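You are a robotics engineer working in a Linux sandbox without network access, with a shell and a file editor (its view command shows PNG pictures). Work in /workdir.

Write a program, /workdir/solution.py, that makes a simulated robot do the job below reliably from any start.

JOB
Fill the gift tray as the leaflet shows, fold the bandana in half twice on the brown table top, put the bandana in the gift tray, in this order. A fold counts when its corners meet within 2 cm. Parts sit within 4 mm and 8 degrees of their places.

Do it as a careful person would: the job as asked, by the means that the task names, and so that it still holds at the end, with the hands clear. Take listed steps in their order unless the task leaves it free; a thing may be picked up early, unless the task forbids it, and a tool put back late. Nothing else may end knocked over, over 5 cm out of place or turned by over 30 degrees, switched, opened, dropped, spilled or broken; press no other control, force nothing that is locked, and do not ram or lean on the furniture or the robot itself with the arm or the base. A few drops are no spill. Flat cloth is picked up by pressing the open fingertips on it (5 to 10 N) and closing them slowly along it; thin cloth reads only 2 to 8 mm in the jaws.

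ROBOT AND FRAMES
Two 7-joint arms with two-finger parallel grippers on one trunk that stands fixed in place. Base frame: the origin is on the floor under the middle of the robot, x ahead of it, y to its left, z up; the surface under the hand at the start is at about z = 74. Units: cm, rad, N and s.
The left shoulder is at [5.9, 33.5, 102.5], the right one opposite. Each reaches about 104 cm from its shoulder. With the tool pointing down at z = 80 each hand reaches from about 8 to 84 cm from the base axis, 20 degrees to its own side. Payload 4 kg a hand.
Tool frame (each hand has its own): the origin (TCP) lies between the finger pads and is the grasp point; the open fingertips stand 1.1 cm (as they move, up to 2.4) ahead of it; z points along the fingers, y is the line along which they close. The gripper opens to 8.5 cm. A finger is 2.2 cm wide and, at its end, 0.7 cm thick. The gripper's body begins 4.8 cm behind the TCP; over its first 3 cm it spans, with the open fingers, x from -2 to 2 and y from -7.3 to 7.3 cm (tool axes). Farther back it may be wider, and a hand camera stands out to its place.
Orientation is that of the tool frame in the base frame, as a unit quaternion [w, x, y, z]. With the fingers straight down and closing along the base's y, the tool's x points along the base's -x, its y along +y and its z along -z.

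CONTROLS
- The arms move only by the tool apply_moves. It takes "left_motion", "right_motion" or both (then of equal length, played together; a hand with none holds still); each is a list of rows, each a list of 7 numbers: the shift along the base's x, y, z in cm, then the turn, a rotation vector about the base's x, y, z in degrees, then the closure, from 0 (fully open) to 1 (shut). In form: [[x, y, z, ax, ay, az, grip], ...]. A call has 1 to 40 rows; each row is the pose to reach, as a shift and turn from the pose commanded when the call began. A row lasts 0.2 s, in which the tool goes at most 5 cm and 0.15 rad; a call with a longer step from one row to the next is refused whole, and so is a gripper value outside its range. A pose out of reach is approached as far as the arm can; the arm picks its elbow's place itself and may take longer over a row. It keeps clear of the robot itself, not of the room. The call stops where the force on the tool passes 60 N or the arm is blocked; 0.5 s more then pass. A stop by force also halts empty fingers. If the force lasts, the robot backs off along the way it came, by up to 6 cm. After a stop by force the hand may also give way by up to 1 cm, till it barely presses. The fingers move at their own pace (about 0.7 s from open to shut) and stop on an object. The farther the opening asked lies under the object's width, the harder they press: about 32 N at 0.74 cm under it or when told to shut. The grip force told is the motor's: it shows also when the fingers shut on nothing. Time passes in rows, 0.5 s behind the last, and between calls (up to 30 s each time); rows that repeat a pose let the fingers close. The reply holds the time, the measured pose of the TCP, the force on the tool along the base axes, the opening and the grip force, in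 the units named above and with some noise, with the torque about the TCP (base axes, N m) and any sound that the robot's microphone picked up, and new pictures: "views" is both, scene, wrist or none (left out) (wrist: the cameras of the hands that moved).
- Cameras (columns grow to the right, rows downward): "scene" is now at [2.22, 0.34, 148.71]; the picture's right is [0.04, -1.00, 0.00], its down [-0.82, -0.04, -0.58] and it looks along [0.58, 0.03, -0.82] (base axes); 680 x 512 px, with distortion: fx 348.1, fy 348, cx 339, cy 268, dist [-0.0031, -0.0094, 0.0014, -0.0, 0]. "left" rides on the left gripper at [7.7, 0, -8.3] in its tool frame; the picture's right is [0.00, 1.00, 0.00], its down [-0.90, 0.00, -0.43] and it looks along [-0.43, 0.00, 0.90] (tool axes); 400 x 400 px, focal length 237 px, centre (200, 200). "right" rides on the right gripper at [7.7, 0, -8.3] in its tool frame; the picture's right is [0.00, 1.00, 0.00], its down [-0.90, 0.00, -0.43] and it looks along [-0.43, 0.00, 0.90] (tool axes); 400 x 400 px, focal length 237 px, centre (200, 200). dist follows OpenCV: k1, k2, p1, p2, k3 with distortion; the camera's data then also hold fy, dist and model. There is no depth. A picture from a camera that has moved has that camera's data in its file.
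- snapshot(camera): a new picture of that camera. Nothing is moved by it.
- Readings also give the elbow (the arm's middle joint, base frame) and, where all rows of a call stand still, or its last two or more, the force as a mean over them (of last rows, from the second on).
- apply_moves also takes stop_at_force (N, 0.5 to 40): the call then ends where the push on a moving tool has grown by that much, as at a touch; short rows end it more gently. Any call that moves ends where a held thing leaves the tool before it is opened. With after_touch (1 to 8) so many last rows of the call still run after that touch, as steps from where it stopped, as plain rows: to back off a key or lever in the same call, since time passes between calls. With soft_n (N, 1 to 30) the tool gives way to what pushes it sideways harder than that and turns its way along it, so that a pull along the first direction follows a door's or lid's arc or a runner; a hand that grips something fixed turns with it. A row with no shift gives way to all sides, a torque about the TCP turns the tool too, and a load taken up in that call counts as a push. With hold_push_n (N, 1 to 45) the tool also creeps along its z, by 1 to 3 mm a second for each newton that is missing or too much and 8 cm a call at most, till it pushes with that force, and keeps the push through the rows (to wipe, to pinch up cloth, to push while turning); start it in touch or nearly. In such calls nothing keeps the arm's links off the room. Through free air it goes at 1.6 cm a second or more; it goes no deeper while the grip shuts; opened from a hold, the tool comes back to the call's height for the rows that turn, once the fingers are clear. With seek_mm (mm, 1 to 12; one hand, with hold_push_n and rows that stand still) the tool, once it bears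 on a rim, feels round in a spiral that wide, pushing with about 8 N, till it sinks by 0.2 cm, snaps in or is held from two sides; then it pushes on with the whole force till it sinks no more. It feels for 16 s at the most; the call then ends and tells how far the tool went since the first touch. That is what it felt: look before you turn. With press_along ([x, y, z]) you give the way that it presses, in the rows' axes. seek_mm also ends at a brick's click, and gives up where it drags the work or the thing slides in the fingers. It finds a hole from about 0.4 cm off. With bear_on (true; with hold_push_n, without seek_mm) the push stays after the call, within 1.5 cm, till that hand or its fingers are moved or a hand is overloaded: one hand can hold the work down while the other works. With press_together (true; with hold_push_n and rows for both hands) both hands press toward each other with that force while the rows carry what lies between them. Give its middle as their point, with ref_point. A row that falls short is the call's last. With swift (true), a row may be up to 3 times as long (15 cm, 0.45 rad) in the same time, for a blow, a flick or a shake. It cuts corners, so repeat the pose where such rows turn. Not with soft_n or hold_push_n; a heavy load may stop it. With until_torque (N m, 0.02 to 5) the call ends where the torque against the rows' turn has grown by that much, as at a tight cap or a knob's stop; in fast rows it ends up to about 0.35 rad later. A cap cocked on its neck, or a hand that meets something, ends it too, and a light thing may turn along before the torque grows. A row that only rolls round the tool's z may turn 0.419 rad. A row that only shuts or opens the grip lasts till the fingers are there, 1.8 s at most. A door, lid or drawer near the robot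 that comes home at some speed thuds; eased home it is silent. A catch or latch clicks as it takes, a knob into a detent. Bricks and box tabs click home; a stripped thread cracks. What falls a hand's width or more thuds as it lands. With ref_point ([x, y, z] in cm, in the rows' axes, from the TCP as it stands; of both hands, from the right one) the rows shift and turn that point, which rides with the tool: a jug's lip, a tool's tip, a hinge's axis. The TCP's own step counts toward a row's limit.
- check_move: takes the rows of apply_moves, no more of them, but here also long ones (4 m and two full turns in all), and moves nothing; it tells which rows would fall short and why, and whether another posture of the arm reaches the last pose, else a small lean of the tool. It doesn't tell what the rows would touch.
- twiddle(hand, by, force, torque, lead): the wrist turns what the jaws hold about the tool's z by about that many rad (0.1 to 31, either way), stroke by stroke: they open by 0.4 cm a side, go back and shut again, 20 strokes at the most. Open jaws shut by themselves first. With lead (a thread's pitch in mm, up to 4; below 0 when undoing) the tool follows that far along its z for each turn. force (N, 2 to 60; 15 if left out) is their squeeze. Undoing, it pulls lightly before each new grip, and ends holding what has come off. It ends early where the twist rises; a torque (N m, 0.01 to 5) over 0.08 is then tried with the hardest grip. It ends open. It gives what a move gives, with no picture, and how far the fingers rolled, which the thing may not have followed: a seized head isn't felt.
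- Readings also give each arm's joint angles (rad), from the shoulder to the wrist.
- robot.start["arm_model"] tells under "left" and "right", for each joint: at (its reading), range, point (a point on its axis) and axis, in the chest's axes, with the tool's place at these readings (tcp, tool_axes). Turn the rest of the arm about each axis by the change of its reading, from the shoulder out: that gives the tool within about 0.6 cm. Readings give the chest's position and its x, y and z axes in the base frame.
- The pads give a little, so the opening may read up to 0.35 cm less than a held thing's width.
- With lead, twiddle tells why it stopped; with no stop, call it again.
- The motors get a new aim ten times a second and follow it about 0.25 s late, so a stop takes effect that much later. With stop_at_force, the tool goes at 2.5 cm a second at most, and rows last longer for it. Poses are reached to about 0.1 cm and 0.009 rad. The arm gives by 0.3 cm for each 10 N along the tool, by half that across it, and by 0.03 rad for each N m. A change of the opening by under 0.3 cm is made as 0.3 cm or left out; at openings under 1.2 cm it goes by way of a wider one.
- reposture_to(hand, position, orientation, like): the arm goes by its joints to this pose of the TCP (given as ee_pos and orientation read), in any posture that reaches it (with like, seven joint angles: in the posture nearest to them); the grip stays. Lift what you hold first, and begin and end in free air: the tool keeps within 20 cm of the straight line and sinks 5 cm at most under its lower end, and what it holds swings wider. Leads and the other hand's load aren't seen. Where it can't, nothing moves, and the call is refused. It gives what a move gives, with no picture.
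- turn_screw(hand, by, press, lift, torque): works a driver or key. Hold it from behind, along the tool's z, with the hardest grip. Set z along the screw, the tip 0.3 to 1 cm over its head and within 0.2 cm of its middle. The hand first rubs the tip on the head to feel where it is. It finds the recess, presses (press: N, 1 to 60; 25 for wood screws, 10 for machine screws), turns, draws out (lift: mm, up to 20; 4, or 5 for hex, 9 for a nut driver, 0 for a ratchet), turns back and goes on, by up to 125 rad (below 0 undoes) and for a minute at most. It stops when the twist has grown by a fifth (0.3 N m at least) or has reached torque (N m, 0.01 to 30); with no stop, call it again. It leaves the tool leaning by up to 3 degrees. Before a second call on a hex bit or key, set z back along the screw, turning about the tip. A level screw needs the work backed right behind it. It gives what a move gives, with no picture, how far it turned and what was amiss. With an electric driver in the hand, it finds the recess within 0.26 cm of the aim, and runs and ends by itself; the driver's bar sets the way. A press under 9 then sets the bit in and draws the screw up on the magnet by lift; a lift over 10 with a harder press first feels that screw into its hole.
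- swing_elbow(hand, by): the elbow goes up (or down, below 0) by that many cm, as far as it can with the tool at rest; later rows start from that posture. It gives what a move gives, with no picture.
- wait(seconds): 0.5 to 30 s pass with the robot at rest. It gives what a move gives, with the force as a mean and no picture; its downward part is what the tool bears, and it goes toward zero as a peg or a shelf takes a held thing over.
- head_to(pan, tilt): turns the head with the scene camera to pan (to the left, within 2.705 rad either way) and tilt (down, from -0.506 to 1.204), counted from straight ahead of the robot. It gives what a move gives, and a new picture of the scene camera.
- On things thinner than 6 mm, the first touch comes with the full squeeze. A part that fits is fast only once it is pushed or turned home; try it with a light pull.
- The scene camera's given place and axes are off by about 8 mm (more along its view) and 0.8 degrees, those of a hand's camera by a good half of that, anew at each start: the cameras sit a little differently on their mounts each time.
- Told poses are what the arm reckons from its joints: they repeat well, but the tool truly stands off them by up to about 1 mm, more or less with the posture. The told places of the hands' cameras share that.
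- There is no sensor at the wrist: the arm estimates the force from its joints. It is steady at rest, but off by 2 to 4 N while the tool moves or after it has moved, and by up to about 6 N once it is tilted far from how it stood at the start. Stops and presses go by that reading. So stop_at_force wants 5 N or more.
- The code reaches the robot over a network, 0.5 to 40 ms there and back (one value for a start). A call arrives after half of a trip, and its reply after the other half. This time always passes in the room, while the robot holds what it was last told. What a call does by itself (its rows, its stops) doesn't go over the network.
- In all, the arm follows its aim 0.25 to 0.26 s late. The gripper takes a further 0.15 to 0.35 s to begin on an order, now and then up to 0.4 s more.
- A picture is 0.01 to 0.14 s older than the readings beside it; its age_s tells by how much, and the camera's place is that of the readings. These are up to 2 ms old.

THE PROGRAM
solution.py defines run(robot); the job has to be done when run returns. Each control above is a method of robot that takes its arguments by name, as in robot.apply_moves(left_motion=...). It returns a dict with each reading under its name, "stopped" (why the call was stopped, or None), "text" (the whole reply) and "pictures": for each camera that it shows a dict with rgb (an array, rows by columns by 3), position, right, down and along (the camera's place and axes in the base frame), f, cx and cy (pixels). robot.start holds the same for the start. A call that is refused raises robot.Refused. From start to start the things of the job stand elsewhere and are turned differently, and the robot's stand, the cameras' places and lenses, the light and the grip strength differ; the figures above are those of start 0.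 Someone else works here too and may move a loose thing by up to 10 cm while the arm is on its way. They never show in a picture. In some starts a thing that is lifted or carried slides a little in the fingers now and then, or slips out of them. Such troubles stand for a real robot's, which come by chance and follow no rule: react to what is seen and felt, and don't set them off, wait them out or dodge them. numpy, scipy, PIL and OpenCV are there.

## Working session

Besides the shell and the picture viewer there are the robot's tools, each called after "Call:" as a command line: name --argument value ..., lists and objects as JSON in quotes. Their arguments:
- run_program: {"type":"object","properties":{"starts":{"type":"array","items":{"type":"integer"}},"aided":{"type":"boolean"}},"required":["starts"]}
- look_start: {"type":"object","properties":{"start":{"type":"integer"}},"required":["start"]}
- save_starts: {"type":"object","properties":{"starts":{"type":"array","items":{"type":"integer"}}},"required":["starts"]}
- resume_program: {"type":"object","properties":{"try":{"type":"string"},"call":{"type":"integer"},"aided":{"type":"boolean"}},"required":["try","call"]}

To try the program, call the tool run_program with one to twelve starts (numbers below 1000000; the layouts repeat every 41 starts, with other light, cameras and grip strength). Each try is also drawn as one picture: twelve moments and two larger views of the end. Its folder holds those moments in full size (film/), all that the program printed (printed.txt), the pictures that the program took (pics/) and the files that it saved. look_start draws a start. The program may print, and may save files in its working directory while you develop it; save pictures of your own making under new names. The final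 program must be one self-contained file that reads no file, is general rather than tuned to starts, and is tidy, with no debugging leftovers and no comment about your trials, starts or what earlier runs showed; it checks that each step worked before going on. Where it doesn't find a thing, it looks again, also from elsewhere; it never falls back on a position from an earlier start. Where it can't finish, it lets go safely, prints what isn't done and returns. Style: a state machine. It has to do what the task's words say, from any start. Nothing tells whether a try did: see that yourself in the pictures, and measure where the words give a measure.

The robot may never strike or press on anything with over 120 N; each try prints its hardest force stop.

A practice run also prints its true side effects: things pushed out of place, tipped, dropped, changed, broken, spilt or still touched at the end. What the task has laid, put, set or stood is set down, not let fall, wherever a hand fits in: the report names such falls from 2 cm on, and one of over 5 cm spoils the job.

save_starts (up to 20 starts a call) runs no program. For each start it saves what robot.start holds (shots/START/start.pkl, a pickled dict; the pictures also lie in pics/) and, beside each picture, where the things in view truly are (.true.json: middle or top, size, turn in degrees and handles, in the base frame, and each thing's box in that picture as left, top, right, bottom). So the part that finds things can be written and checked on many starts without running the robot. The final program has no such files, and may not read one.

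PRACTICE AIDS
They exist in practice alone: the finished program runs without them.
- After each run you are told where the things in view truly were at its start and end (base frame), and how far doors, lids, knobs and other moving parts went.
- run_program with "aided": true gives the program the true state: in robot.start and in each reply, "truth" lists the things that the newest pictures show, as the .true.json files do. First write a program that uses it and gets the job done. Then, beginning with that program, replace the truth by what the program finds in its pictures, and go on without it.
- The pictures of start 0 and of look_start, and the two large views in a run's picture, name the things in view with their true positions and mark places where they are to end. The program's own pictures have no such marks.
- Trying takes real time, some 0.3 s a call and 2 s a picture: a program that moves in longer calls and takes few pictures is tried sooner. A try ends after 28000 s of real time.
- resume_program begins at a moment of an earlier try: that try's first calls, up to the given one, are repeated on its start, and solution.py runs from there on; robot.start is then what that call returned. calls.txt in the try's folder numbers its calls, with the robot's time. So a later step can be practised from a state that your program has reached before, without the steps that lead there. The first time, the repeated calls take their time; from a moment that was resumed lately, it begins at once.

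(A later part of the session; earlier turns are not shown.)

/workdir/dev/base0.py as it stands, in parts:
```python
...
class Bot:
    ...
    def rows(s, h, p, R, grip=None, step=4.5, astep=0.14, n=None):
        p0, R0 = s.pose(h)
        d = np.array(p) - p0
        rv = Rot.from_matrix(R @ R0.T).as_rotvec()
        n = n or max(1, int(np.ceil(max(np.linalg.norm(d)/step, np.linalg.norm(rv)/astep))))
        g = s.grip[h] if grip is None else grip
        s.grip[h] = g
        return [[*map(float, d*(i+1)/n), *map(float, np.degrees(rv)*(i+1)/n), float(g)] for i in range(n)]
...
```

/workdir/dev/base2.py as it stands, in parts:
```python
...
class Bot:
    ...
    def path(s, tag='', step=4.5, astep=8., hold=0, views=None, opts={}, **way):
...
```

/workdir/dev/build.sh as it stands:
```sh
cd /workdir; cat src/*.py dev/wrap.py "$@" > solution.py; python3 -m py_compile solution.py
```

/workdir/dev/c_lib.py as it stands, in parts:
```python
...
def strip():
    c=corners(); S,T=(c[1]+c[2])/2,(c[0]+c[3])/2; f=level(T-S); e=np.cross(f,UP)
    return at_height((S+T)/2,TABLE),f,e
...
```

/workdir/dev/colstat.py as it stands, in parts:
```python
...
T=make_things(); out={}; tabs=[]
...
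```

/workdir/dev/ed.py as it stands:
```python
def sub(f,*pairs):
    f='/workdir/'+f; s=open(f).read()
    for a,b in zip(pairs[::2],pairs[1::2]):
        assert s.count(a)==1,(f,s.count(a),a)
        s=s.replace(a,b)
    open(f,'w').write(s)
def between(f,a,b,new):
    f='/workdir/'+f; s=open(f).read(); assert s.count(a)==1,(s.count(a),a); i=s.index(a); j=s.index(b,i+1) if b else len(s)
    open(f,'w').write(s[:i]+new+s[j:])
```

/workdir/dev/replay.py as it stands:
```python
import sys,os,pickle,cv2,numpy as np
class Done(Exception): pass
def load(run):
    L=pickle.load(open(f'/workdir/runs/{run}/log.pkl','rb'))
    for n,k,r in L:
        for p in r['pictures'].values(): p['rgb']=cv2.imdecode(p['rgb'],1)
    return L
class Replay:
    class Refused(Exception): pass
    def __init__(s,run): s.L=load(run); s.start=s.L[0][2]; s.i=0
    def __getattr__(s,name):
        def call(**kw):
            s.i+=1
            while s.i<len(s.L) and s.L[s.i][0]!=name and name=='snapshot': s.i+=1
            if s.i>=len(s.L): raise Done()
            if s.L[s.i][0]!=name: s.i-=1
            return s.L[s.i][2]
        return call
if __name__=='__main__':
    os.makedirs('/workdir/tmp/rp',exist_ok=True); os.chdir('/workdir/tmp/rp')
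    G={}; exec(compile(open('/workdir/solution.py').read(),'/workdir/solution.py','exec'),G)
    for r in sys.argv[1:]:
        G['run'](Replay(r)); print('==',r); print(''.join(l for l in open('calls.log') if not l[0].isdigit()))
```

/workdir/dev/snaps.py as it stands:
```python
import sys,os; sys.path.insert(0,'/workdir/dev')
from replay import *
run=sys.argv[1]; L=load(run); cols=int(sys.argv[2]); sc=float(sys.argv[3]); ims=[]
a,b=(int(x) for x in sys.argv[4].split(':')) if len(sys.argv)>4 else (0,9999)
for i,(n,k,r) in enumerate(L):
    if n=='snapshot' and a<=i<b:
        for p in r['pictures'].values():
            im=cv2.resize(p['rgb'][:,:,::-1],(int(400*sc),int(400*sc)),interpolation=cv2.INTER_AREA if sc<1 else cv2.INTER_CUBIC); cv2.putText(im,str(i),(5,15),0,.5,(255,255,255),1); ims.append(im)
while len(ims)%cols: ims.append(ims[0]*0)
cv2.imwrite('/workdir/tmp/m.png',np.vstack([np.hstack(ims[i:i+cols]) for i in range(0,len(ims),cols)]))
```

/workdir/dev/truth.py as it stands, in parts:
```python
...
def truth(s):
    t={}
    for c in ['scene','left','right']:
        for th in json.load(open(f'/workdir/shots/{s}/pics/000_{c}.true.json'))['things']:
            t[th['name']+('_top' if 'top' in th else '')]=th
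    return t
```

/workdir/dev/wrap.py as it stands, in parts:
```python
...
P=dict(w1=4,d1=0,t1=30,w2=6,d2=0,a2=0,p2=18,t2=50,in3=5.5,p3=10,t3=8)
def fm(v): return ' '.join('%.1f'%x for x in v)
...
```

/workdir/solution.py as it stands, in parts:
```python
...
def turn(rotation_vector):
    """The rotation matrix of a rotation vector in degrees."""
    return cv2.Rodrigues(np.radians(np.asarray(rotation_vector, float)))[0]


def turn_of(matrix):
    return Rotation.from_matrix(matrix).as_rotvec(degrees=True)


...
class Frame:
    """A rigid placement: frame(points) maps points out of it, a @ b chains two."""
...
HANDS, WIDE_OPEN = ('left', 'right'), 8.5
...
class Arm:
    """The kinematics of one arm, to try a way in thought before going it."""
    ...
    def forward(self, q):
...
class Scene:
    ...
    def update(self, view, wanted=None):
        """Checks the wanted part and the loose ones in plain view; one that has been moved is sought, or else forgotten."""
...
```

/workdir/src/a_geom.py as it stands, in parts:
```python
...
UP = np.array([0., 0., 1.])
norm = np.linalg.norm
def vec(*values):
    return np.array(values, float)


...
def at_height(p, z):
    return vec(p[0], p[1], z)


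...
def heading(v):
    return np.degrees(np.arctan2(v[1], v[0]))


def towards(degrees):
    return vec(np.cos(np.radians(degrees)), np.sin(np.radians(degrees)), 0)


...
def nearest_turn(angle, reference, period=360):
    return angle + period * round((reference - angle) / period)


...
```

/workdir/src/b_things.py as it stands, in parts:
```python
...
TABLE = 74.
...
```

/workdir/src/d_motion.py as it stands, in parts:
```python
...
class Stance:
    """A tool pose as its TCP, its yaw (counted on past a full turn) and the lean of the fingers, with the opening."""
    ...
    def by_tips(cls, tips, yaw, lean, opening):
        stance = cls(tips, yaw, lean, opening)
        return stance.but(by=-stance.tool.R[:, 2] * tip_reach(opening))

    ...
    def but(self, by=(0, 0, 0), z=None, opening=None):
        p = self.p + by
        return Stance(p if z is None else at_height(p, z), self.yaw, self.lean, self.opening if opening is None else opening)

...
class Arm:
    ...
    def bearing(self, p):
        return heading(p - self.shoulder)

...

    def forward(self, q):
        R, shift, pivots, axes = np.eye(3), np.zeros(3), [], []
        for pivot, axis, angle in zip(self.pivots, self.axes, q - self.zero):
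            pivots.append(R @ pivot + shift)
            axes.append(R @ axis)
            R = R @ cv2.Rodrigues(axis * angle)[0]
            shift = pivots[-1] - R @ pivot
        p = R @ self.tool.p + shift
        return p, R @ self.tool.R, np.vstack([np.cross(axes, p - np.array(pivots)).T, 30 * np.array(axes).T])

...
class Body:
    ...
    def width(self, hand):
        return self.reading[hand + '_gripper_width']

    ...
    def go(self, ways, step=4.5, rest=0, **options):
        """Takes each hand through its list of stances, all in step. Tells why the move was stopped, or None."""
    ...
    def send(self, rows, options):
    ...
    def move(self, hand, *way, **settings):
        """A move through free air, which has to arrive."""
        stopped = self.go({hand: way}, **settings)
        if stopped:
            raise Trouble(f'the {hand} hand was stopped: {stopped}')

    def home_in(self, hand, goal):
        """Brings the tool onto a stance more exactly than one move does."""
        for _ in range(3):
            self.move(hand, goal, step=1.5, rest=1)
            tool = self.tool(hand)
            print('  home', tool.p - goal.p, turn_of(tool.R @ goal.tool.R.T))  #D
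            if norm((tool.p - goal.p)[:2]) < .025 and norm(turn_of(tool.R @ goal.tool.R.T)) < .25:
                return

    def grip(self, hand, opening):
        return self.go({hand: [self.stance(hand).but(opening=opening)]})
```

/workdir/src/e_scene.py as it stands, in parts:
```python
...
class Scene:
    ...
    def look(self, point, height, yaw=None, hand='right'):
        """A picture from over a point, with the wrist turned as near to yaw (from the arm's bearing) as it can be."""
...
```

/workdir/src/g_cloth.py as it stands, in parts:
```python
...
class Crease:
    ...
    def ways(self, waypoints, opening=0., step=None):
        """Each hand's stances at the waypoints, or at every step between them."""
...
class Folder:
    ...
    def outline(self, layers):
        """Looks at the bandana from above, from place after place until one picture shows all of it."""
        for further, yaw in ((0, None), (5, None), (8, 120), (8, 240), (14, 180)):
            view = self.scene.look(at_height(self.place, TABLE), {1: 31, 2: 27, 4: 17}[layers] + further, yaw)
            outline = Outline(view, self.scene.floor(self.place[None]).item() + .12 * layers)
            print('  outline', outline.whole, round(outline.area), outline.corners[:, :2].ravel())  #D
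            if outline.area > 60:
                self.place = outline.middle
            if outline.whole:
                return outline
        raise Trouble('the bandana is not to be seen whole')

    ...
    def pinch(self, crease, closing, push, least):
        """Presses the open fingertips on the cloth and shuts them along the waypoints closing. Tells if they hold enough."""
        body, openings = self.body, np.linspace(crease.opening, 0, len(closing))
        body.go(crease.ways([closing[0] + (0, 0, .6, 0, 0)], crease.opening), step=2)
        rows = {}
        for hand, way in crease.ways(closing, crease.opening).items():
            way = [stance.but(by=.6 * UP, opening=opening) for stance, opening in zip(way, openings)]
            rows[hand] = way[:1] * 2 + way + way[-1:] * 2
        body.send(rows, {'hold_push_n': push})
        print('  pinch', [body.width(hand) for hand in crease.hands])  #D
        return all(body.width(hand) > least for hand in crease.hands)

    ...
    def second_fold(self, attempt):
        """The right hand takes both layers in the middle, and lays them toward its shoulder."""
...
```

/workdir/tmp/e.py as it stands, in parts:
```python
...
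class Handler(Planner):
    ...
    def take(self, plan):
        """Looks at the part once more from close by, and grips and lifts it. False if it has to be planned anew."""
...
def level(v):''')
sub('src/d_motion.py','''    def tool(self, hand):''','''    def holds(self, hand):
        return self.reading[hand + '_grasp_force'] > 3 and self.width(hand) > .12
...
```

```bash
cd /workdir; cat runs/046_start3/calls.log | cut -c1-200 | sed -n 18,70p; python3 dev/snaps.py 046_start3 5 .75
```

```text
12 snaps t0.0 r24 camera=right 
  unmoved 2733 0.8771037977052067 0.08378175
13 apply t360.2 r25  l[3] [51.31 27.38 77.  ] F[-1.0, 1.8, 0.4] w4.08 g0.1 q[ 0.5  0.7 -1.4] r[3] [56.27  6.3  76.95] F[-1.1, 1.3, 1.6] w4.0 g0.0 q[-0.  1. -2.] 
14 apply t375.1 r67 hold_push_n=8 l[13] [51.4  27.3  76.48] F[-0.7, -0.3, 8.0] w0.21 g37.4 q[ 0.5  0.7 -1.4] r[13] [56.41  6.39 76.55] F[-1.5, 0.7, 7.4] w0.21 g37.9 q[-0.  1. -2.] 
  pinch [0.21, 0.21]
15 apply t376.5 r73  l[4] [51.04 27.4  79.61] F[0.2, 0.0, -1.0] w0.21 g37.6 q[ 0.6  0.7 -1.4] r[4] [56.05  6.17 79.5 ] F[0.3, 0.4, -0.5] w0.21 g38.0 q[-0.  1. -2.] 
  low [0.21, 0.21]
16 apply t381.4 r89  l[22] [71.15 14.82 92.63] F[-1.8, 0.5, 0.4] w0.21 g37.5 q[ 0.6  1.1 -1.6] r[22] [71.19 -6.85 92.63] F[-1.3, 1.2, -0.1] w0.21 g37.6 q[ 0.1  1.1 -2. ] 
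17 snaps t0.0 r90 camera=scene 
! hang pairs 1.4(1.4 -0.1 0.2) 1.9(1.7 -0.7 0.4) top 91.7 0.21 0.21
18 apply t385.7 r109  l[18] [49.87 14.87 77.23] F[-2.6, 0.5, -0.3] w0.21 g37.7 q[ 0.2 -0.3 -1.5] r[18] [49.8  -6.86 77.13] F[0.2, -0.2, 1.6] w0.21 g38.0 q[ 0.5 -0.  -2.5] 
19 apply t386.9 r113  l[1] [49.78 14.76 77.6 ] F[-1.9, 1.1, -0.6] w2.39 g0.0 q[ 0.2 -0.3 -1.5] r[1] [49.75 -6.84 77.66] F[-0.8, 1.7, -1.2] w2.39 g0.1 q[ 0.5 -0.  -2.5] 
20 apply t388.4 r117  l[4] [47.78 14.82 85.22] F[-2.9, -0.5, 0.1] w2.39 g0.1 q[ 0.6  0.  -1.4] r[4] [47.77 -6.78 85.22] F[-1.4, 1.4, -1.0] w2.39 g0.1 q[ 0.6  0.2 -2.5] 
21 apply t393.3 r121  l[16] [ 26.1   67.98 100.03] F[0.2, 0.8, -0.1] w2.39 g0.1 q[ 2.6  1.2 -0.1] 
22 snaps t0.0 r122 camera=right 
! first_fold pairs 0.7(0.1 -0.6 0.3) 0.7(0.6 -0.4 0.2) top 75.9
23 apply t395.8 r124  r[7] [ 57.06   3.95 100.98] F[-0.2, 0.2, 0.3] w2.39 g0.1 q[ 0.3  1.6 -2.1] 
24 snaps t0.0 r125 camera=right 
  outline False 538 [ 49.41 -12.8   66.28 -12.88  66.43  21.07  49.56  21.15]
25 apply t397.1 r126  r[3] [ 53.39   0.94 105.54] F[-1.0, 0.7, 0.4] w2.39 g0.0 q[ 0.3  1.3 -2.1] 
26 snaps t0.0 r127 camera=right 
  outline True 534 [ 49.53 -11.9   65.78 -12.82  65.81  20.61  49.84  20.39]
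  crease 0.8 {'right': (0, 0, -1)} [ 57.74   4.07  74.2  268.75   0.  ] [ 69.2  15.2  91.  225.   30. ] [ 54.   0.  75. 225.  50.]
27 apply t401.0 r132  r[14] [57.75  4.13 81.19] F[-0.9, 0.8, 1.1] w6.08 g0.2 q[-0.1  1.1 -0.7] 
28 snaps t0.0 r132 camera=right 
  unmoved 3024 0.8680728761828127 0.077738784
29 apply t402.2 r135  r[3] [57.76  4.05 76.62] F[-0.6, -0.2, 0.7] w6.08 g0.0 q[-0.   1.  -0.7] 
30 apply t412.2 r183 hold_push_n=18 r[13] [58.15  4.2  76.59] F[-0.7, -1.6, 17.4] w0.39 g5.5 q[-0.   1.  -0.7] 
  pinch [0.39]
31 apply t413.5 r189  r[4] [57.25  3.58 78.83] F[-0.1, 0.7, -0.2] w0.39 g4.4 q[-0.1  1.  -0.6] 
  low [0.39]
32 apply t417.9 r213  r[19] [68.37 14.37 93.09] F[-0.8, -0.2, 0.1] w0.39 g4.8 q[ 0.1  0.8 -1.3] 
33 snaps t0.0 r214 camera=scene 
! hang 3.7 x -0.3 0.1 -0.6 0.9 y 1.8 -1.2 -0.8 0.2 z -1.7 0.5 0.3 0.8 top 93.5 0.39
34 apply t422.3 r240  r[19] [52.63 -1.29 76.59] F[-1.2, 0.0, 0.0] w0.39 g4.9 q[-0.5 -0.8 -1. ] 
35 apply t423.5 r245  r[1] [52.7  -1.32 77.4 ] F[-0.7, -0.5, -1.1] w2.39 g0.0 q[-0.5 -0.8 -1. ] 
36 apply t424.9 r248  r[4] [50.56 -3.49 84.1 ] F[-1.2, 0.7, -1.3] w2.39 g0.1 q[-0.6 -0.7 -1.1] 
37 snaps t0.0 r249 camera=right 
! second_fold 4.0 x 0.1 0.0 -0.2 0.1 y 2.9 -1.1 -1.1 -0.8 z -0.1 -0.0 -0.1 0.3 top 77.1
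38 apply t428.0 r252  r[12] [58.21  4.26 90.96] F[-0.7, -0.8, 1.3] w2.39 g0.0 q[ 0.1  1.4 -1.4] 
39 snaps t0.0 r253 camera=right 
  outline False 310 [44.8   3.74 58.58 -7.86 71.12  7.04 57.34 18.64]
40 apply t429.2 r254  r[3] [57.97  5.34 96.02] F[-1.4, 0.6, 0.3] w2.39 g0.0 q[ 0.1  1.5 -1.4] 
41 snaps t0.0 r254 camera=right 
  outline True 306 [46.    3.17 58.83 -7.44 71.13  7.39 56.31 16.62]
Traceback (most recent call last):
  File "solution.py", line 1686, in run
    try: (globals().get('exp') or _run)(LOG)
         ~~~~~~~~~~~~~~~~~~~~~~~~~~~~~~^^^^^
  File "solution.py", line 1730, in exp
    setup(robot); exec(job(),globals())
                  ~~~~^^^^^^^^^^^^^^^^^
  File "<string>", line 1, in <module>
```

View /workdir/tmp/m.png

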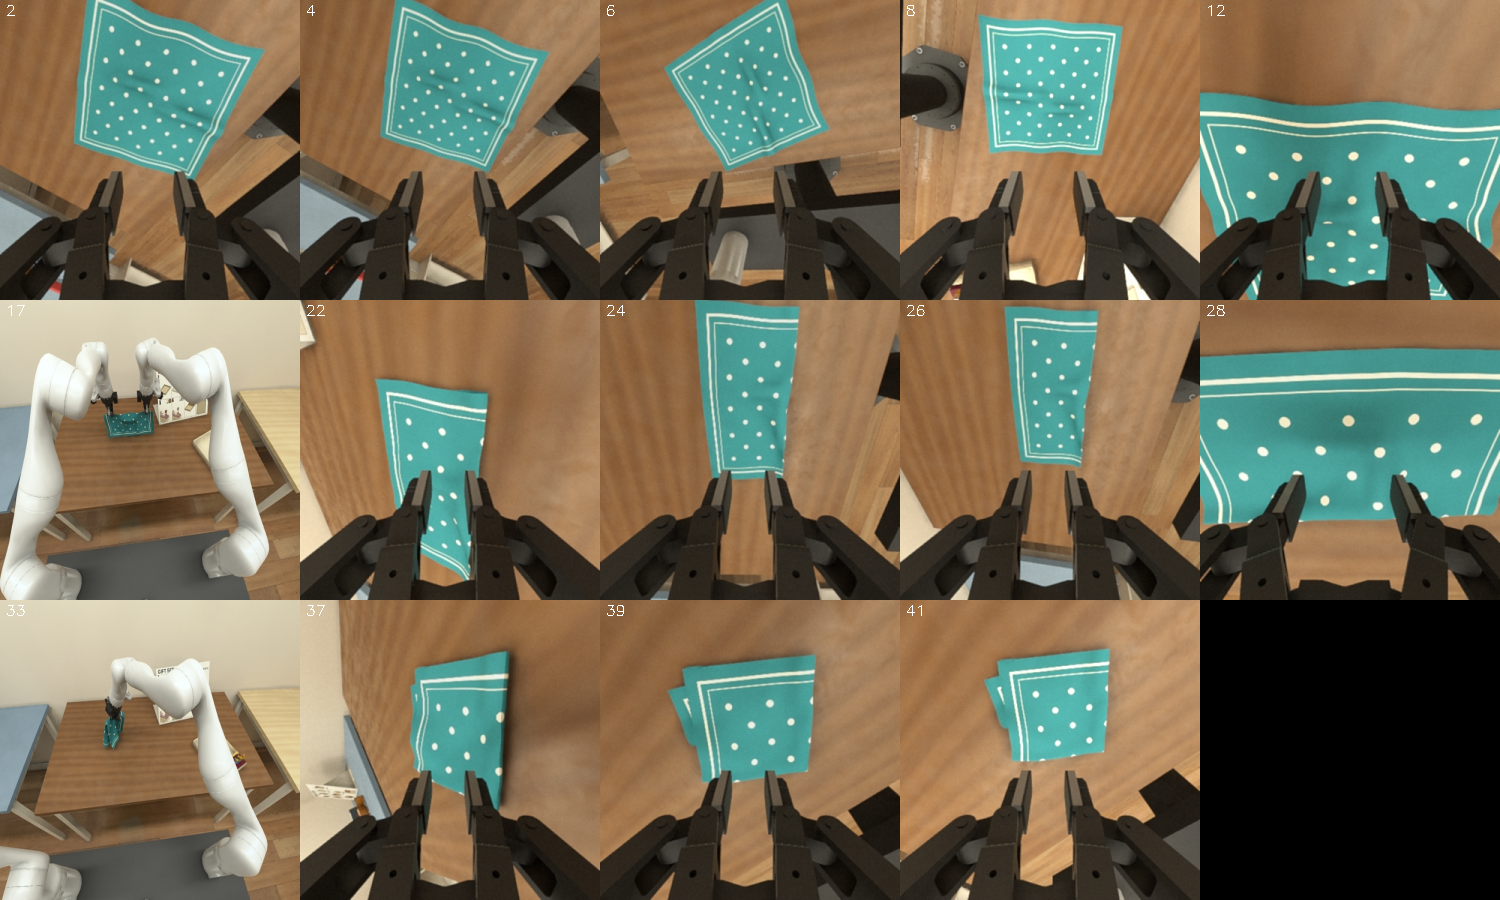

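```bash
cd /workdir; cat > tmp/pin.py <<'E'
import sys,glob,pickle,numpy as np
from scipy.spatial.transform import Rotation as Ro
np.set_printoptions(precision=2,suppress=True,linewidth=200)
for run in sys.argv[1:]:
    L=pickle.load(open(f'/workdir/runs/{run}/log.pkl','rb')); last=L[0][2]
    pr=[l.strip() for l in open(f'/workdir/runs/{run}/calls.log') if l.startswith('! pinch') or l.startswith('! job') or l.startswith('! hang')]
    print(run,*[p[:110] for p in pr],sep='\n   ')
    for i,(n,k,r) in enumerate(L):
        if 'hold_push_n' in k and 'right_motion' in k:
            o=[]
            for x in (last,r):
                w,a,b,c=x['right_orientation']; R=Ro.from_quat([a,b,c,w]).as_matrix()
                o.append(f"ytilt {np.degrees(R[2,1]):.2f} xtilt {np.degrees(R[2,0]):.2f} M {R.T@x['right_moment']} F {R.T@x['right_force']} p {x['right_ee_pos']}")
            print('  ',i,k['hold_push_n'],'y',R[:,1],'t %.1f'%(r['time_s']-last['time_s']),r['right_gripper_width'],r['right_grasp_force']); print('      ',o[0]); print('      ',o[1])
        if 'right_ee_pos' in r: last=r
E
python3 tmp/pin.py 037_start3 038_start3 039_start3 040_start3 046_start3; python3 - <<'E'
import pickle
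L=pickle.load(open('/workdir/runs/046_start3/log.pkl','rb')); print(L[30][2]['text'][:1500])
E
```

```text
037_start3
   ! job state(3);fold2f(w0=5,zend=.55,more=3,end=13)
   ! pinch 14.1 14.9 14.9 15.1 e 1.4 0.7 0.1 0.2 w 0.75 0.29
   ! hang 4.5 al 2.1 1.6 -1.5 -2.3 sd 0.8 -0.4 -0.9 0.4 z 1.0 -0.6 -0.6 0.3 top 93.2 w 0.47 0.29
   5 14 y [0.01 1.   0.  ] t 11.0 0.29 38.4
       ytilt -0.20 xtilt -24.05 M [ 0.14 -0.28 -0.14] F [ 0.77  0.99 -1.68] p [43.0, 8.1, 77.22]
       ytilt 0.21 xtilt -24.80 M [-0.05 -0.39 -0.13] F [ -4.75  -0.16 -13.36] p [43.83, 8.29, 76.79]
038_start3
   ! job state(3);fold2f(w0=5,sign=1,end=4,tilt=(15,45),ln=(5,30),zend=1,wo=2)
   ! pinch 14.4 14.1 14.0 13.5 e 1.2 1.0 1.9 2.3 w 0.36 0.68
   ! hang 3.4 al 1.4 0.6 -0.2 -1.8 sd -0.9 0.1 0.6 0.3 z 0.2 -0.4 -0.1 0.3 top 93.5 w 0.31 0.23
   5 14 y [0.01 1.   0.  ] t 9.5 0.68 17.6
       ytilt -0.35 xtilt -28.57 M [ 0.1  -0.38 -0.08] F [ 1.15  0.68 -1.82] p [42.84, 8.12, 77.13]
       ytilt 0.23 xtilt -29.38 M [ 0.26 -0.45 -0.1 ] F [ -5.63   0.44 -12.94] p [43.82, 8.25, 76.78]
039_start3
   ! job state(3);fold2g()
   ! pinch 15.5 15.2 15.5 14.2 e 0.6 0.5 -0.1 0.4 w 0.36
   ! hang 6.2 al 2.3 0.9 0.4 -3.6 sd -0.7 -0.0 0.1 0.7 z 0.1 -0.5 -0.7 1.0 top 92.2 w 0.36
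   3 14 y [-0.01 -1.   -0.01] t 8.6 0.36 12.6
       ytilt 0.11 xtilt -0.11 M [-0.16  0.34 -0.07] F [-1.2  -0.69 -1.3 ] p [49.17, 8.06, 76.92]
       ytilt -0.46 xtilt 0.80 M [-0.01  0.2   0.04] F [ -0.6    0.89 -13.82] p [49.45, 8.34, 76.59]
040_start3
   ! job state(3);fold2g(w0=4,more=6,end=16)
   ! pinch 15.3 14.9 15.7 15.1 e 1.0 1.0 0.1 0.6 w 0.29
   ! hang 25.5 al 2.6 12.6 -12.9 -2.3 sd -3.6 2.0 3.7 -2.0 z 1.0 -0.5 -0.7 0.2 top 92.0 w 0.23
   3 14 y [-0. -1. -0.] t 9.0 0.29 9.6
       ytilt 0.00 xtilt 0.00 M [-0.14  0.33 -0.08] F [-1.4 -0.9 -1.2] p [49.21, 8.02, 77.06]
       ytilt -0.23 xtilt 0.34 M [ 0.04 -0.    0.02] F [ -0.02   0.95 -13.3 ] p [49.46, 8.26, 76.59]
046_start3
   ! job state(3); cloth()
   ! hang pairs 1.4(1.4 -0.1 0.2) 1.9(1.7 -0.7 0.4) top 91.7 0.21 0.21
   ! hang 3.7 x -0.3 0.1 -0.6 0.9 y 1.8 -1.2 -0.8 0.2 z -1.7 0.5 0.3 0.8 top 93.5 0.39
   14 8 y [-0.97 -0.23 -0.01] t 14.9 0.21 37.9
       ytilt -0.09 xtilt -0.07 M [ 0.18  0.32 -0.03] F [-1.52  0.77 -1.6 ] p [56.27, 6.3, 76.95]
       ytilt -0.43 xtilt -0.19 M [0.09 0.18 0.04] F [-1.05  1.24 -7.41] p [56.41, 6.39, 76.55]
   30 18 y [-0.02 -1.   -0.01] t 10.0 0.39 5.5
       ytilt 0.12 xtilt -0.11 M [ 0.06  0.21 -0.09] F [-0.6   0.22 -0.7 ] p [57.76, 4.05, 76.62]
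       ytilt -0.58 xtilt 0.68 M [-0.06  0.27 -0.09] F [ -0.46   1.44 -17.42] p [58.15, 4.2, 76.59]
time_s: 412.2
left_ee_pos: [26.06, 67.97, 100.03]
left_orientation: [0.003, 0.867, 0.498, 0.001]
left_force: [1.0, 0.6, 0.4]
left_mean force: [0.99, 0.65, 0.34]
left_moment: [-0.06, 0.29, -0.21]
left_gripper_width: 2.39
left_grasp_force: 0.1
left_joint angles: [1.585, -0.304, 2.557, 1.709, 0.173, 1.185, -0.117]
left_elbow: [7.9, 45.18, 142.7]
right_ee_pos: [58.15, 4.2, 76.59]
right_orientation: [-0.005, 1.0, -0.011, 0.006]
right_force: [-0.7, -1.6, 17.4]
right_mean force: [-1.04, -1.74, 17.7]
right_moment: [-0.07, -0.27, 0.09]
right_gripper_width: 0.39
right_grasp_force: 5.5
right_joint angles: [0.597, 1.051, -0.047, 1.052, 0.049, 1.023, -0.668]
right_elbow: [36.52, -12.89, 123.41]
right joints allow a turn about the tool's z of: [2.793, -4.189]
chest position: [-0.03, 0.0, 102.47]
chest axes: [[1.0, 0.0, 0.0003], [0.0, 1.0, 0.0001], [-0.0003, -0.0001, 1.0]]
head pan, tilt: [-0.099, 0.948]
```

```bash
cd /workdir; cat > tmp/comp.py <<'E'
import sys,glob,pickle,numpy as np
from scipy.optimize import nnls
G={}; exec(open('/workdir/solution.py').read(),G); globals().update(G)
st=pickle.load(open('/workdir/shots/0/start.pkl','rb')); arms={h:Arm(st,h) for h in HANDS}
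A=[];B=[];info=[]
def tool(r,h):
    w,x,y,z=r[h+'_orientation']; return Frame(r[h+'_ee_pos'],Rotation.from_quat([x,y,z,w]).as_matrix())
for f in sorted(glob.glob('/workdir/runs/0*/log.pkl')):
    L=pickle.load(open(f,'rb')); last=L[0][2]
    for i,(n,k,r) in enumerate(L):
        if 'hold_push_n' in k:
            for h in HANDS:
                if h+'_motion' in k and r[h+'_gripper_width']<.8:
                    row=np.array(k[h+'_motion'][-1]); a,b=tool(last,h),tool(r,h); cmd=Frame(a.p+row[:3],turn(row[3:6])@a.R)
                    F=np.array(r[h+'_force'])-last[h+'_force']
                    _,_,J=arms[h].forward(np.array(r[h+'_joint angles'])); t=J[:3].T@F
                    if cmd.R[2,2]>-.99: continue
                    d=np.r_[(b.p-cmd.p)[:2],30*np.radians(turn_of(b.R@cmd.R.T))[:2]]
                    A.append((J*t)[[0,1,3,4]]); B.append(d); info.append((f[14:17],h[0],F.round(0),b.p.round(0)))
        if 'right_ee_pos' in r: last=r
A=np.array(A);B=np.array(B); c,res=nnls(A.reshape(-1,7),B.ravel()); print(c*1e6,res/np.sqrt(B.size),B.std())
for a,b,i in list(zip(A,B,info))[-22:]: print(*i,b,a@c)
E
python3 tmp/comp.py; tail -25 runs/046_start3/calls.txt | cut -c1-100 | head -8
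```

```text
216 381.5 s snapshot
217 385.7 s apply_moves
218 386.9 s apply_moves
219 388.4 s apply_moves
220 393.3 s apply_moves
221 393.4 s snapshot
222 395.8 s apply_moves
223 395.8 s snapshotTraceback (most recent call last):
  File "/workdir/tmp/comp.py", line 9, in <module>
    L=pickle.load(open(f,'rb')); last=L[0][2]
                                      ~~~~^^^
IndexError: tuple index out of range
```

```bash
cd /workdir; sed -i "s#sorted(glob.glob('/workdir/runs/0\*/log.pkl'))#[f for f in sorted(glob.glob('/workdir/runs/0*/log.pkl')) if f[14:17]>'017']#" tmp/comp.py; python3 tmp/comp.py
```

```text
[      4.49      12.45      10.12       5.01      11.71       7.84 1845639.19] 0.08836127163000196 0.1962029262640892
023 r [-0. -3.  7.] [56. -6. 77.] [ 0.16  0.01  0.06 -0.24] [ 0.18 -0.05  0.02 -0.15]
024 r [ 0. -0.  9.] [56. -6. 77.] [ 0.22  0.36  0.3  -0.31] [ 0.21  0.11  0.1  -0.2 ]
024 r [-3.  1.  9.] [ 56. -10.  77.] [ 0.22  0.15  0.18 -0.18] [ 0.09  0.18  0.1  -0.18]
024 r [1. 1. 6.] [56. -9. 77.] [ 0.24  0.22  0.23 -0.25] [ 0.15  0.12  0.09 -0.16]
025 l [ 0. -1.  6.] [56. 25. 77.] [ 0.11 -0.3  -0.12  0.  ] [ 0.13 -0.06 -0.05 -0.1 ]
032 r [-2. -1.  7.] [44.  8. 77.] [-0.06  0.22  0.17 -0.17] [ 0.04  0.11  0.1  -0.06]
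032 l [2. 0. 9.] [52.  8. 77.] [ 0.24 -0.   -0.04 -0.21] [ 0.23 -0.06 -0.13 -0.19]
033 l [ 1. -1.  8.] [55.  8. 77.] [ 0.15 -0.13  0.    0.  ] [ 0.17 -0.11 -0.11 -0.16]
034 l [ 0. -0. 13.] [55.  8. 77.] [ 0.36 -0.19 -0.   -0.24] [ 0.27 -0.15 -0.17 -0.26]
035 l [-1. -1.  4.] [55.  8. 77.] [-0.04 -0.22  0.06 -0.06] [ 0.06 -0.1  -0.08 -0.07]
036 r [0. 2. 7.] [50. 19. 77.] [ 0.    0.17  0.06 -0.  ] [ 0.1   0.21  0.2  -0.14]
037 l [-1.  0. 14.] [55.  8. 77.] [ 0.24 -0.12 -0.18 -0.24] [ 0.26 -0.16 -0.17 -0.26]
038 l [-1. -2. 13.] [55.  8. 77.] [ 0.29 -0.37 -0.3  -0.18] [ 0.24 -0.23 -0.3  -0.24]
039 r [ 0. -2. 12.] [49.  8. 77.] [ 0.28  0.28  0.3  -0.48] [ 0.26  0.15  0.19 -0.25]
040 r [ 1. -2. 12.] [49.  8. 77.] [ 0.25  0.24  0.12 -0.18] [ 0.3   0.13  0.18 -0.26]
043 r [ 0. -3. 14.] [52.  8. 77.] [ 0.25  0.06  0.12 -0.18] [ 0.32  0.12  0.18 -0.29]
044 r [-0. -1. 22.] [51.  8. 77.] [ 0.48  0.29  0.3  -0.48] [ 0.41  0.35  0.36 -0.42]
045 l [-2. -1.  9.] [51. 27. 76.] [ 0.02 -0.02 -0.08 -0.01] [ 0.09 -0.07 -0.07 -0.11]
045 r [ 0. -0.  6.] [56.  6. 77.] [ 0.09  0.15  0.14 -0.11] [ 0.15  0.1   0.11 -0.15]
046 l [ 0. -2.  8.] [51. 27. 76.] [ 0.1  -0.07 -0.03 -0.13] [ 0.14 -0.1  -0.07 -0.14]
046 r [-0. -1.  6.] [56.  6. 77.] [ 0.1   0.1   0.15 -0.2 ] [ 0.12  0.08  0.09 -0.12]
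046 r [-0. -1. 17.] [58.  4. 77.] [ 0.41  0.13  0.3  -0.36] [ 0.38  0.21  0.24 -0.38]
```

```bash
cd /workdir; python3 - <<'E'
import glob,json,numpy as np
for s in range(41):
    for f in glob.glob(f'shots/{s}/**/*scene*.true.json',recursive=True)[:1]:
        T=json.load(open(f)); T=T if isinstance(T,list) else T.get('things',T)
        for t in T:
            if t['name']=='bandana':
                c=np.array(t['own_corners']); print(s,np.round([np.linalg.norm(c[k]-c[k-1]) for k in range(4)],1),t['top_z'],end=' | ' if s%3<2 else '\n')
E
```

```text
0 [33.  31.8 32.5 33.1] 76.0 | 1 [33.  31.8 32.5 33.1] 76.0 | 2 [33.  31.7 32.6 33.1] 76.0
3 [33.1 31.8 32.6 33. ] 76.0 | 4 [33.1 31.9 32.6 33. ] 76.0 | 5 [33.  31.7 32.6 33.1] 76.0
6 [33.1 31.7 32.6 33. ] 76.0 | 7 [33.1 31.7 32.6 33.1] 76.0 | 8 [33.1 31.7 32.6 33.1] 76.0
9 [33.1 31.8 32.5 33. ] 76.0 | 10 [33.1 31.7 32.6 33.1] 76.0 | 11 [33.1 31.7 32.6 33. ] 76.0
12 [33.  31.8 32.5 33.1] 76.0 | 13 [33.1 31.8 32.6 33.1] 76.0 | 14 [33.1 31.8 32.6 33. ] 76.0
15 [33.2 31.8 32.5 33. ] 76.0 | 16 [33.  31.7 32.6 33.2] 76.0 | 17 [33.1 31.8 32.6 33. ] 76.0
18 [33.  31.7 32.6 33. ] 76.0 | 19 [33.1 31.8 32.6 33. ] 76.0 | 20 [33.  31.8 32.6 33.1] 76.0
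21 [33.  31.8 32.5 33.1] 76.0 | 22 [33.1 31.8 32.6 33.1] 76.0 | 23 [33.1 31.8 32.6 33.1] 76.0
24 [33.  31.8 32.5 33.1] 76.0 | 25 [33.1 31.8 32.6 33. ] 76.0 | 26 [33.  31.8 32.6 33.1] 76.0
27 [33.  31.7 32.6 33.1] 76.0 | 28 [33.1 31.8 32.5 33. ] 76.0 | 29 [33.1 31.7 32.6 33.1] 76.0
30 [33.  31.8 32.6 33.1] 76.0 | 31 [33.  31.8 32.5 33.1] 76.0 | 32 [33.1 31.7 32.6 33. ] 76.0
33 [33.1 31.7 32.6 33.1] 76.0 | 34 [33.  31.8 32.6 33. ] 76.0 | 35 [33.1 31.7 32.5 33.1] 76.0
36 [33.1 31.7 32.6 33. ] 76.0 | 37 [33.  31.8 32.6 33.1] 76.0 | 38 [33.1 31.9 32.6 33. ] 76.0
39 [33.1 31.8 32.6 33. ] 76.0 | 
```

```bash
cd /workdir; python3 - <<'E'
import sys; sys.path.insert(0,'dev')
from ed import *
sub('src/d_motion.py','''    def forward(self, q):''','''    def braced(self, stance, push):
        """The stance to ask for so that the arm, which gives outward under a downward push, takes this one."""
        outward = level(stance.p - self.shoulder) * push
        return Stance(stance.p - .024 * outward, stance.yaw, stance.lean - P['sag'] * outward[:2], stance.opening)

    def forward(self, q):''')
between('src/d_motion.py','    def home_in(','    def grip(','')
between('src/g_cloth.py','        body, openings = self.body, np.linspace','        body.send(rows, {\'hold_push_n\': push})','''        body, rows = self.body, {}
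        for hand, way in crease.ways(closing, crease.opening).items():
            way = [body.arms[hand].braced(stance, push).but(by=.6 * UP, opening=opening)
                   for stance, opening in zip(way, np.linspace(crease.opening, 0, len(way)))]
            rows[hand] = way[:1] * 2 + way + way[-1:] * 2
        body.go({hand: way[:1] for hand, way in rows.items()}, step=2)
        moved()  #D
''')
sub('src/g_cloth.py',"""        print('  pinch', [body.width(hand) for hand in crease.hands])  #D
""","""        moved(crease)  #D
""","""        for further, yaw in ((0, None), (5, None), (8, 120), (8, 240), (14, 180)):
            view = self.scene.look(at_height(self.place, TABLE), {1: 31, 2: 27, 4: 17}[layers] + further, yaw)
""","""        for further, spin in ((0, 0), (5, 0), (10, 30), (10, -90), (16, 90)):
            yaw = nearest_turn(self.leading - self.body.arms['right'].bearing(self.place), 180, 180 if layers == 2 else 90)
            view = self.scene.look(at_height(self.place, TABLE), {1: 40, 2: 24, 4: 20}[layers] + further, yaw + spin)
""")
sub('dev/wrap.py',"P=dict(","P=dict(sag=.05,")
E
cat >> dev/wrap.py <<'E'
def moved(crease=None):
    global BEFORE
    if 'truth' not in LOG.start and 'bandana' not in LOG.truth: return
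    LOG.snapshot(camera='right'); c=np.array(LOG.truth['bandana']['own_corners'])
    if crease is None: BEFORE=c; return
    r=[r for _,_,r in LOG.log if 'left_gripper_width' in r][-1]; w,x,y,z=r['right_orientation']; R=Rotation.from_quat([x,y,z,w]).as_matrix(); d=towards(crease.take[3])
    a,b=(BEFORE-crease.take[:3])@d,(c-crease.take[:3])@d
    print('! pinch at',fm(a),'in',fm(np.abs(a)-np.abs(b)),'tilt %.2f'%np.degrees(R[:,2]@d),'w',*[r[h+'_gripper_width'] for h in crease.hands])
E
cat >> dev/e_cloth.py <<'E'
def at(place,leading): F.place,F.leading=vec(*place,TABLE),leading
def only_pinch(**kw):
    P.update(kw); F.lift_and_lay=lambda *a:1/0; F.second_fold(0)
E
sh dev/build.sh dev/e_cloth.py; echo 'state(3); at((58,4),180); cloth(1,2)' > tmp/queue.txt
```

```text
(no output)
```

Call:
resume_program --try "046_start3" --call 221 --aided true

```text
start 3: the program ran to its end; ended at 424 s after 15 calls; force stops 0; side effects: none; picture: runs/047_start3/film.png
truly, at the start (base frame, cm): gift tray middle [53.8, -55.0, 75.5], turned 113.0 degrees; divider bar middle [66.0, -17.8, 75.8], turned -89.0 degrees; velvet insert middle [73.2, -14.7, 77.3], turned 86.0 degrees; yellow miniature middle [43.3, -34.6, 76.5], turned -137.0 degrees; green miniature middle [50.1, -20.1, 76.5], turned -103.0 degrees; blue miniature middle [50.8, -27.3, 76.5], turned -113.0 degrees; pink miniature middle [54.1, -16.8, 76.5], turned 137.0 degrees; hand cream pot middle [56.7, -23.3, 75.6], turned 67.0 degrees; gold scarf ring middle [56.0, -31.5, 74.7], turned -102.0 degrees; silver scarf ring middle [60.9, -17.7, 74.7], turned 17.0 degrees; bandana middle [53.4, 17.0, 74.2], its own corners [[33.7, 28.6, 74.2], [41.2, -2.3, 74.1], [73.1, 4.5, 74.3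], [65.8, 36.7, 74.1]], 94% lying open; brown table top top [70.5, -13.0, 74.0], turned -90.0 degrees; gift tray top [57.3, -53.5, 74.4], turned 113.0 degrees
truly, at the end (base frame, cm): gift tray middle [53.5, -55.5, 75.5], turned 113.0 degrees; divider bar middle [47.3, -58.1, 76.2], turned -67.0 degrees; velvet insert middle [43.5, -59.6, 77.7], turned 113.0 degrees; pink miniature middle [43.1, -58.5, 79.1], turned 113.0 degrees; hand cream pot middle [41.6, -55.2, 78.2], turned 121.0 degrees; gold scarf ring middle [40.3, -51.9, 78.9], turned -102.0 degrees; silver scarf ring middle [40.3, -52.0, 80.4], turned 15.0 degrees; bandana middle [58.6, 4.5, 75.1], its own corners [[70.0, 7.3, 74.1], [69.9, 6.7, 74.1], [68.1, 4.6, 74.1], [69.6, 4.7, 74.2]], 25% lying open; brown table top top [70.5, -13.0, 74.0], turned -90.0 degrees; gift tray top [57.0, -54.0, 74.4], turned 113.0 degrees
ok
! job state(3); at((58,4),180); cloth(1,2)
! pinch at -17.3 15.9 16.5 -16.9 in 1.0 1.4 2.7 2.2 tilt -0.00 w 0.47
! hang 2.2 x -0.1 0.0 -0.6 0.7 y 0.3 -0.4 -0.4 0.4 z -0.9 -0.7 0.6 1.1 top 93.2 0.29
! second_fold 3.3 x 0.6 0.5 -1.3 0.2 y 1.5 0.9 -1.2 -1.1 z -0.0 -0.0 -0.0 0.1 top 77.4
```

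```bash
cd /workdir; cat runs/047_start3/calls.log | cut -c1-200; python3 dev/snaps.py 047_start3 3 1.3
```

```text
! job state(3); at((58,4),180); cloth(1,2)
1 apply t397.3 r4  r[15] [58.07  4.01 98.02] F[-0.2, 0.2, 0.1] w2.39 g0.1 q[-0.1  1.6 -0.6] 
2 snaps t0.0 r5 camera=right 
  outline True 550 [ 49.55 -12.06  65.82 -13.06  66.    20.48  49.3   20.37]
  crease 0.8 {'right': (0, 0, -1)} [ 57.67   3.93  74.2  268.44   0.  ] [ 69.2  15.2  91.  225.   30. ] [ 54.   0.  75. 225.  50.]
3 apply t399.7 r8  r[5] [57.71  3.98 81.11] F[-1.4, 1.2, 0.8] w6.01 g0.1 q[-0.1  1.1 -0.7] 
4 snaps t0.0 r9 camera=right 
  unmoved 2932 0.9125714964167939 0.05202426
5 apply t400.9 r11  r[3] [57.29  3.6  76.7 ] F[-0.7, 0.0, 1.2] w6.01 g0.1 q[-0.1  1.  -0.7] 
6 snaps t0.0 r12 camera=right 
7 apply t410.9 r51 hold_push_n=18 r[13] [57.63  4.29 76.6 ] F[0.3, 3.2, 18.4] w0.47 g7.0 q[-0.1  1.  -0.7] 
8 snaps t0.0 r52 camera=right 
! pinch at -17.3 15.9 16.5 -16.9 in 1.0 1.4 2.7 2.2 tilt -0.00 w 0.47
9 apply t412.9 r58  r[4] [57.27  3.09 78.81] F[-0.3, 0.7, 0.8] w0.29 g37.7 q[-0.2  1.  -0.6] 
  low [0.29]
10 apply t417.2 r74  r[19] [68.34 14.36 93.07] F[-1.9, 0.7, 0.2] w0.29 g37.9 q[ 0.   0.8 -1.3] 
11 snaps t0.0 r75 camera=scene 
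! hang 2.2 x -0.1 0.0 -0.6 0.7 y 0.3 -0.4 -0.4 0.4 z -0.9 -0.7 0.6 1.1 top 93.2 0.29
12 apply t421.6 r96  r[19] [52.64 -1.32 76.58] F[-1.1, 0.2, -0.3] w0.29 g37.8 q[-0.4 -0.8 -1.1] 
13 apply t422.9 r101  r[1] [52.77 -1.31 77.48] F[-2.0, -0.3, -0.7] w2.39 g0.0 q[-0.4 -0.8 -1.1] 
14 apply t424.2 r104  r[4] [50.5  -3.49 84.08] F[-1.2, -0.1, -1.7] w2.39 g0.0 q[-0.5 -0.7 -1.1] 
15 snaps t0.0 r105 camera=right 
! second_fold 3.3 x 0.6 0.5 -1.3 0.2 y 1.5 0.9 -1.2 -1.1 z -0.0 -0.0 -0.0 0.1 top 77.4
```

View /workdir/tmp/m.png

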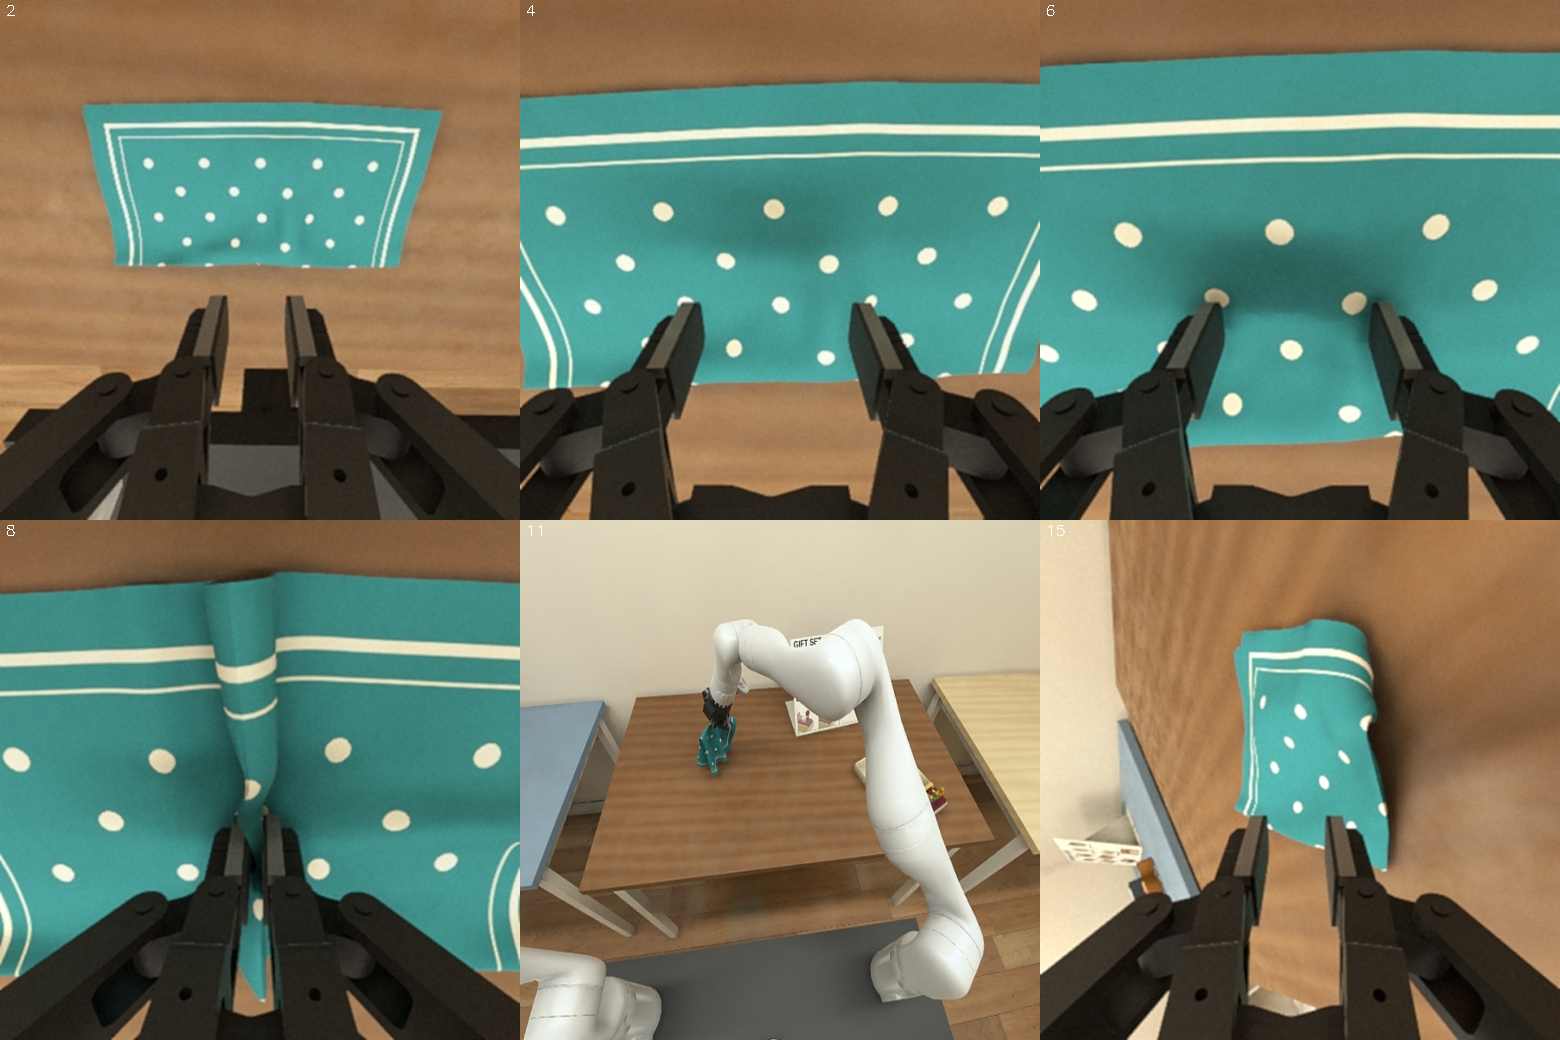

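```bash
cd /workdir; cat >> dev/e_cloth.py <<'E'
def corners(): body.view('right'); return np.array(RB.truth['bandana']['own_corners'])
def cyc(push,n=8,w0=6,a=7.7,d=0,roll=0,pitch=0,back=6):
    c=corners(); S,T=(c[1]+c[2])/2,(c[0]+c[3])/2; f=level(T-S); e=np.cross(f,UP); m=at_height((S+T)/2,TABLE+.2)-e*a+f*d
    Y=nearest_turn(heading(f)-90,180,180); arm=body.arms['right']
    def st(w,p): return arm.braced(Stance.by_tips(m-UP*(.03*p-1.1*abs(np.sin(np.radians(pitch)))),Y,(f*roll+e*pitch),w),p)
    body.move('right',st(w0,0).but(by=1*UP)); body.send(dict(right=[st(w0,0),st(w0,push),st(w0,push)]),{}); F0=body.reading['right_force'][2]
    body.send(dict(right=[st(w,push) for w in np.linspace(w0,0,n+1)[1:]]+[st(0,push)]*2),{}); F1=body.reading['right_force'][2]; w=body.width('right'); c1=corners()
    body.send(dict(right=[st(w,push) for w in np.linspace(0,w0+.5,back+1)[1:]]+[st(w0+.5,push)]*2+[st(w0+.5,0).but(by=UP)]),{}); c2=corners()
    i=(c-c1)@f*np.sign((c-m)@f); j=(c-c2)@f*np.sign((c-m)@f)
    print('!',(push,n,w0,a,d),'F%.0f %.0f'%(F0,F1),w,'in',fm(i),'rest',fm(j))
E
sh dev/build.sh dev/e_cloth.py; echo 'state(3); [cyc(*x) for x in ((18,),(30,),(8,),(18,2),(18,20),(18,8,6,11),(18,8,6,4))]' > tmp/queue.txt
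```

```text
(no output)
```

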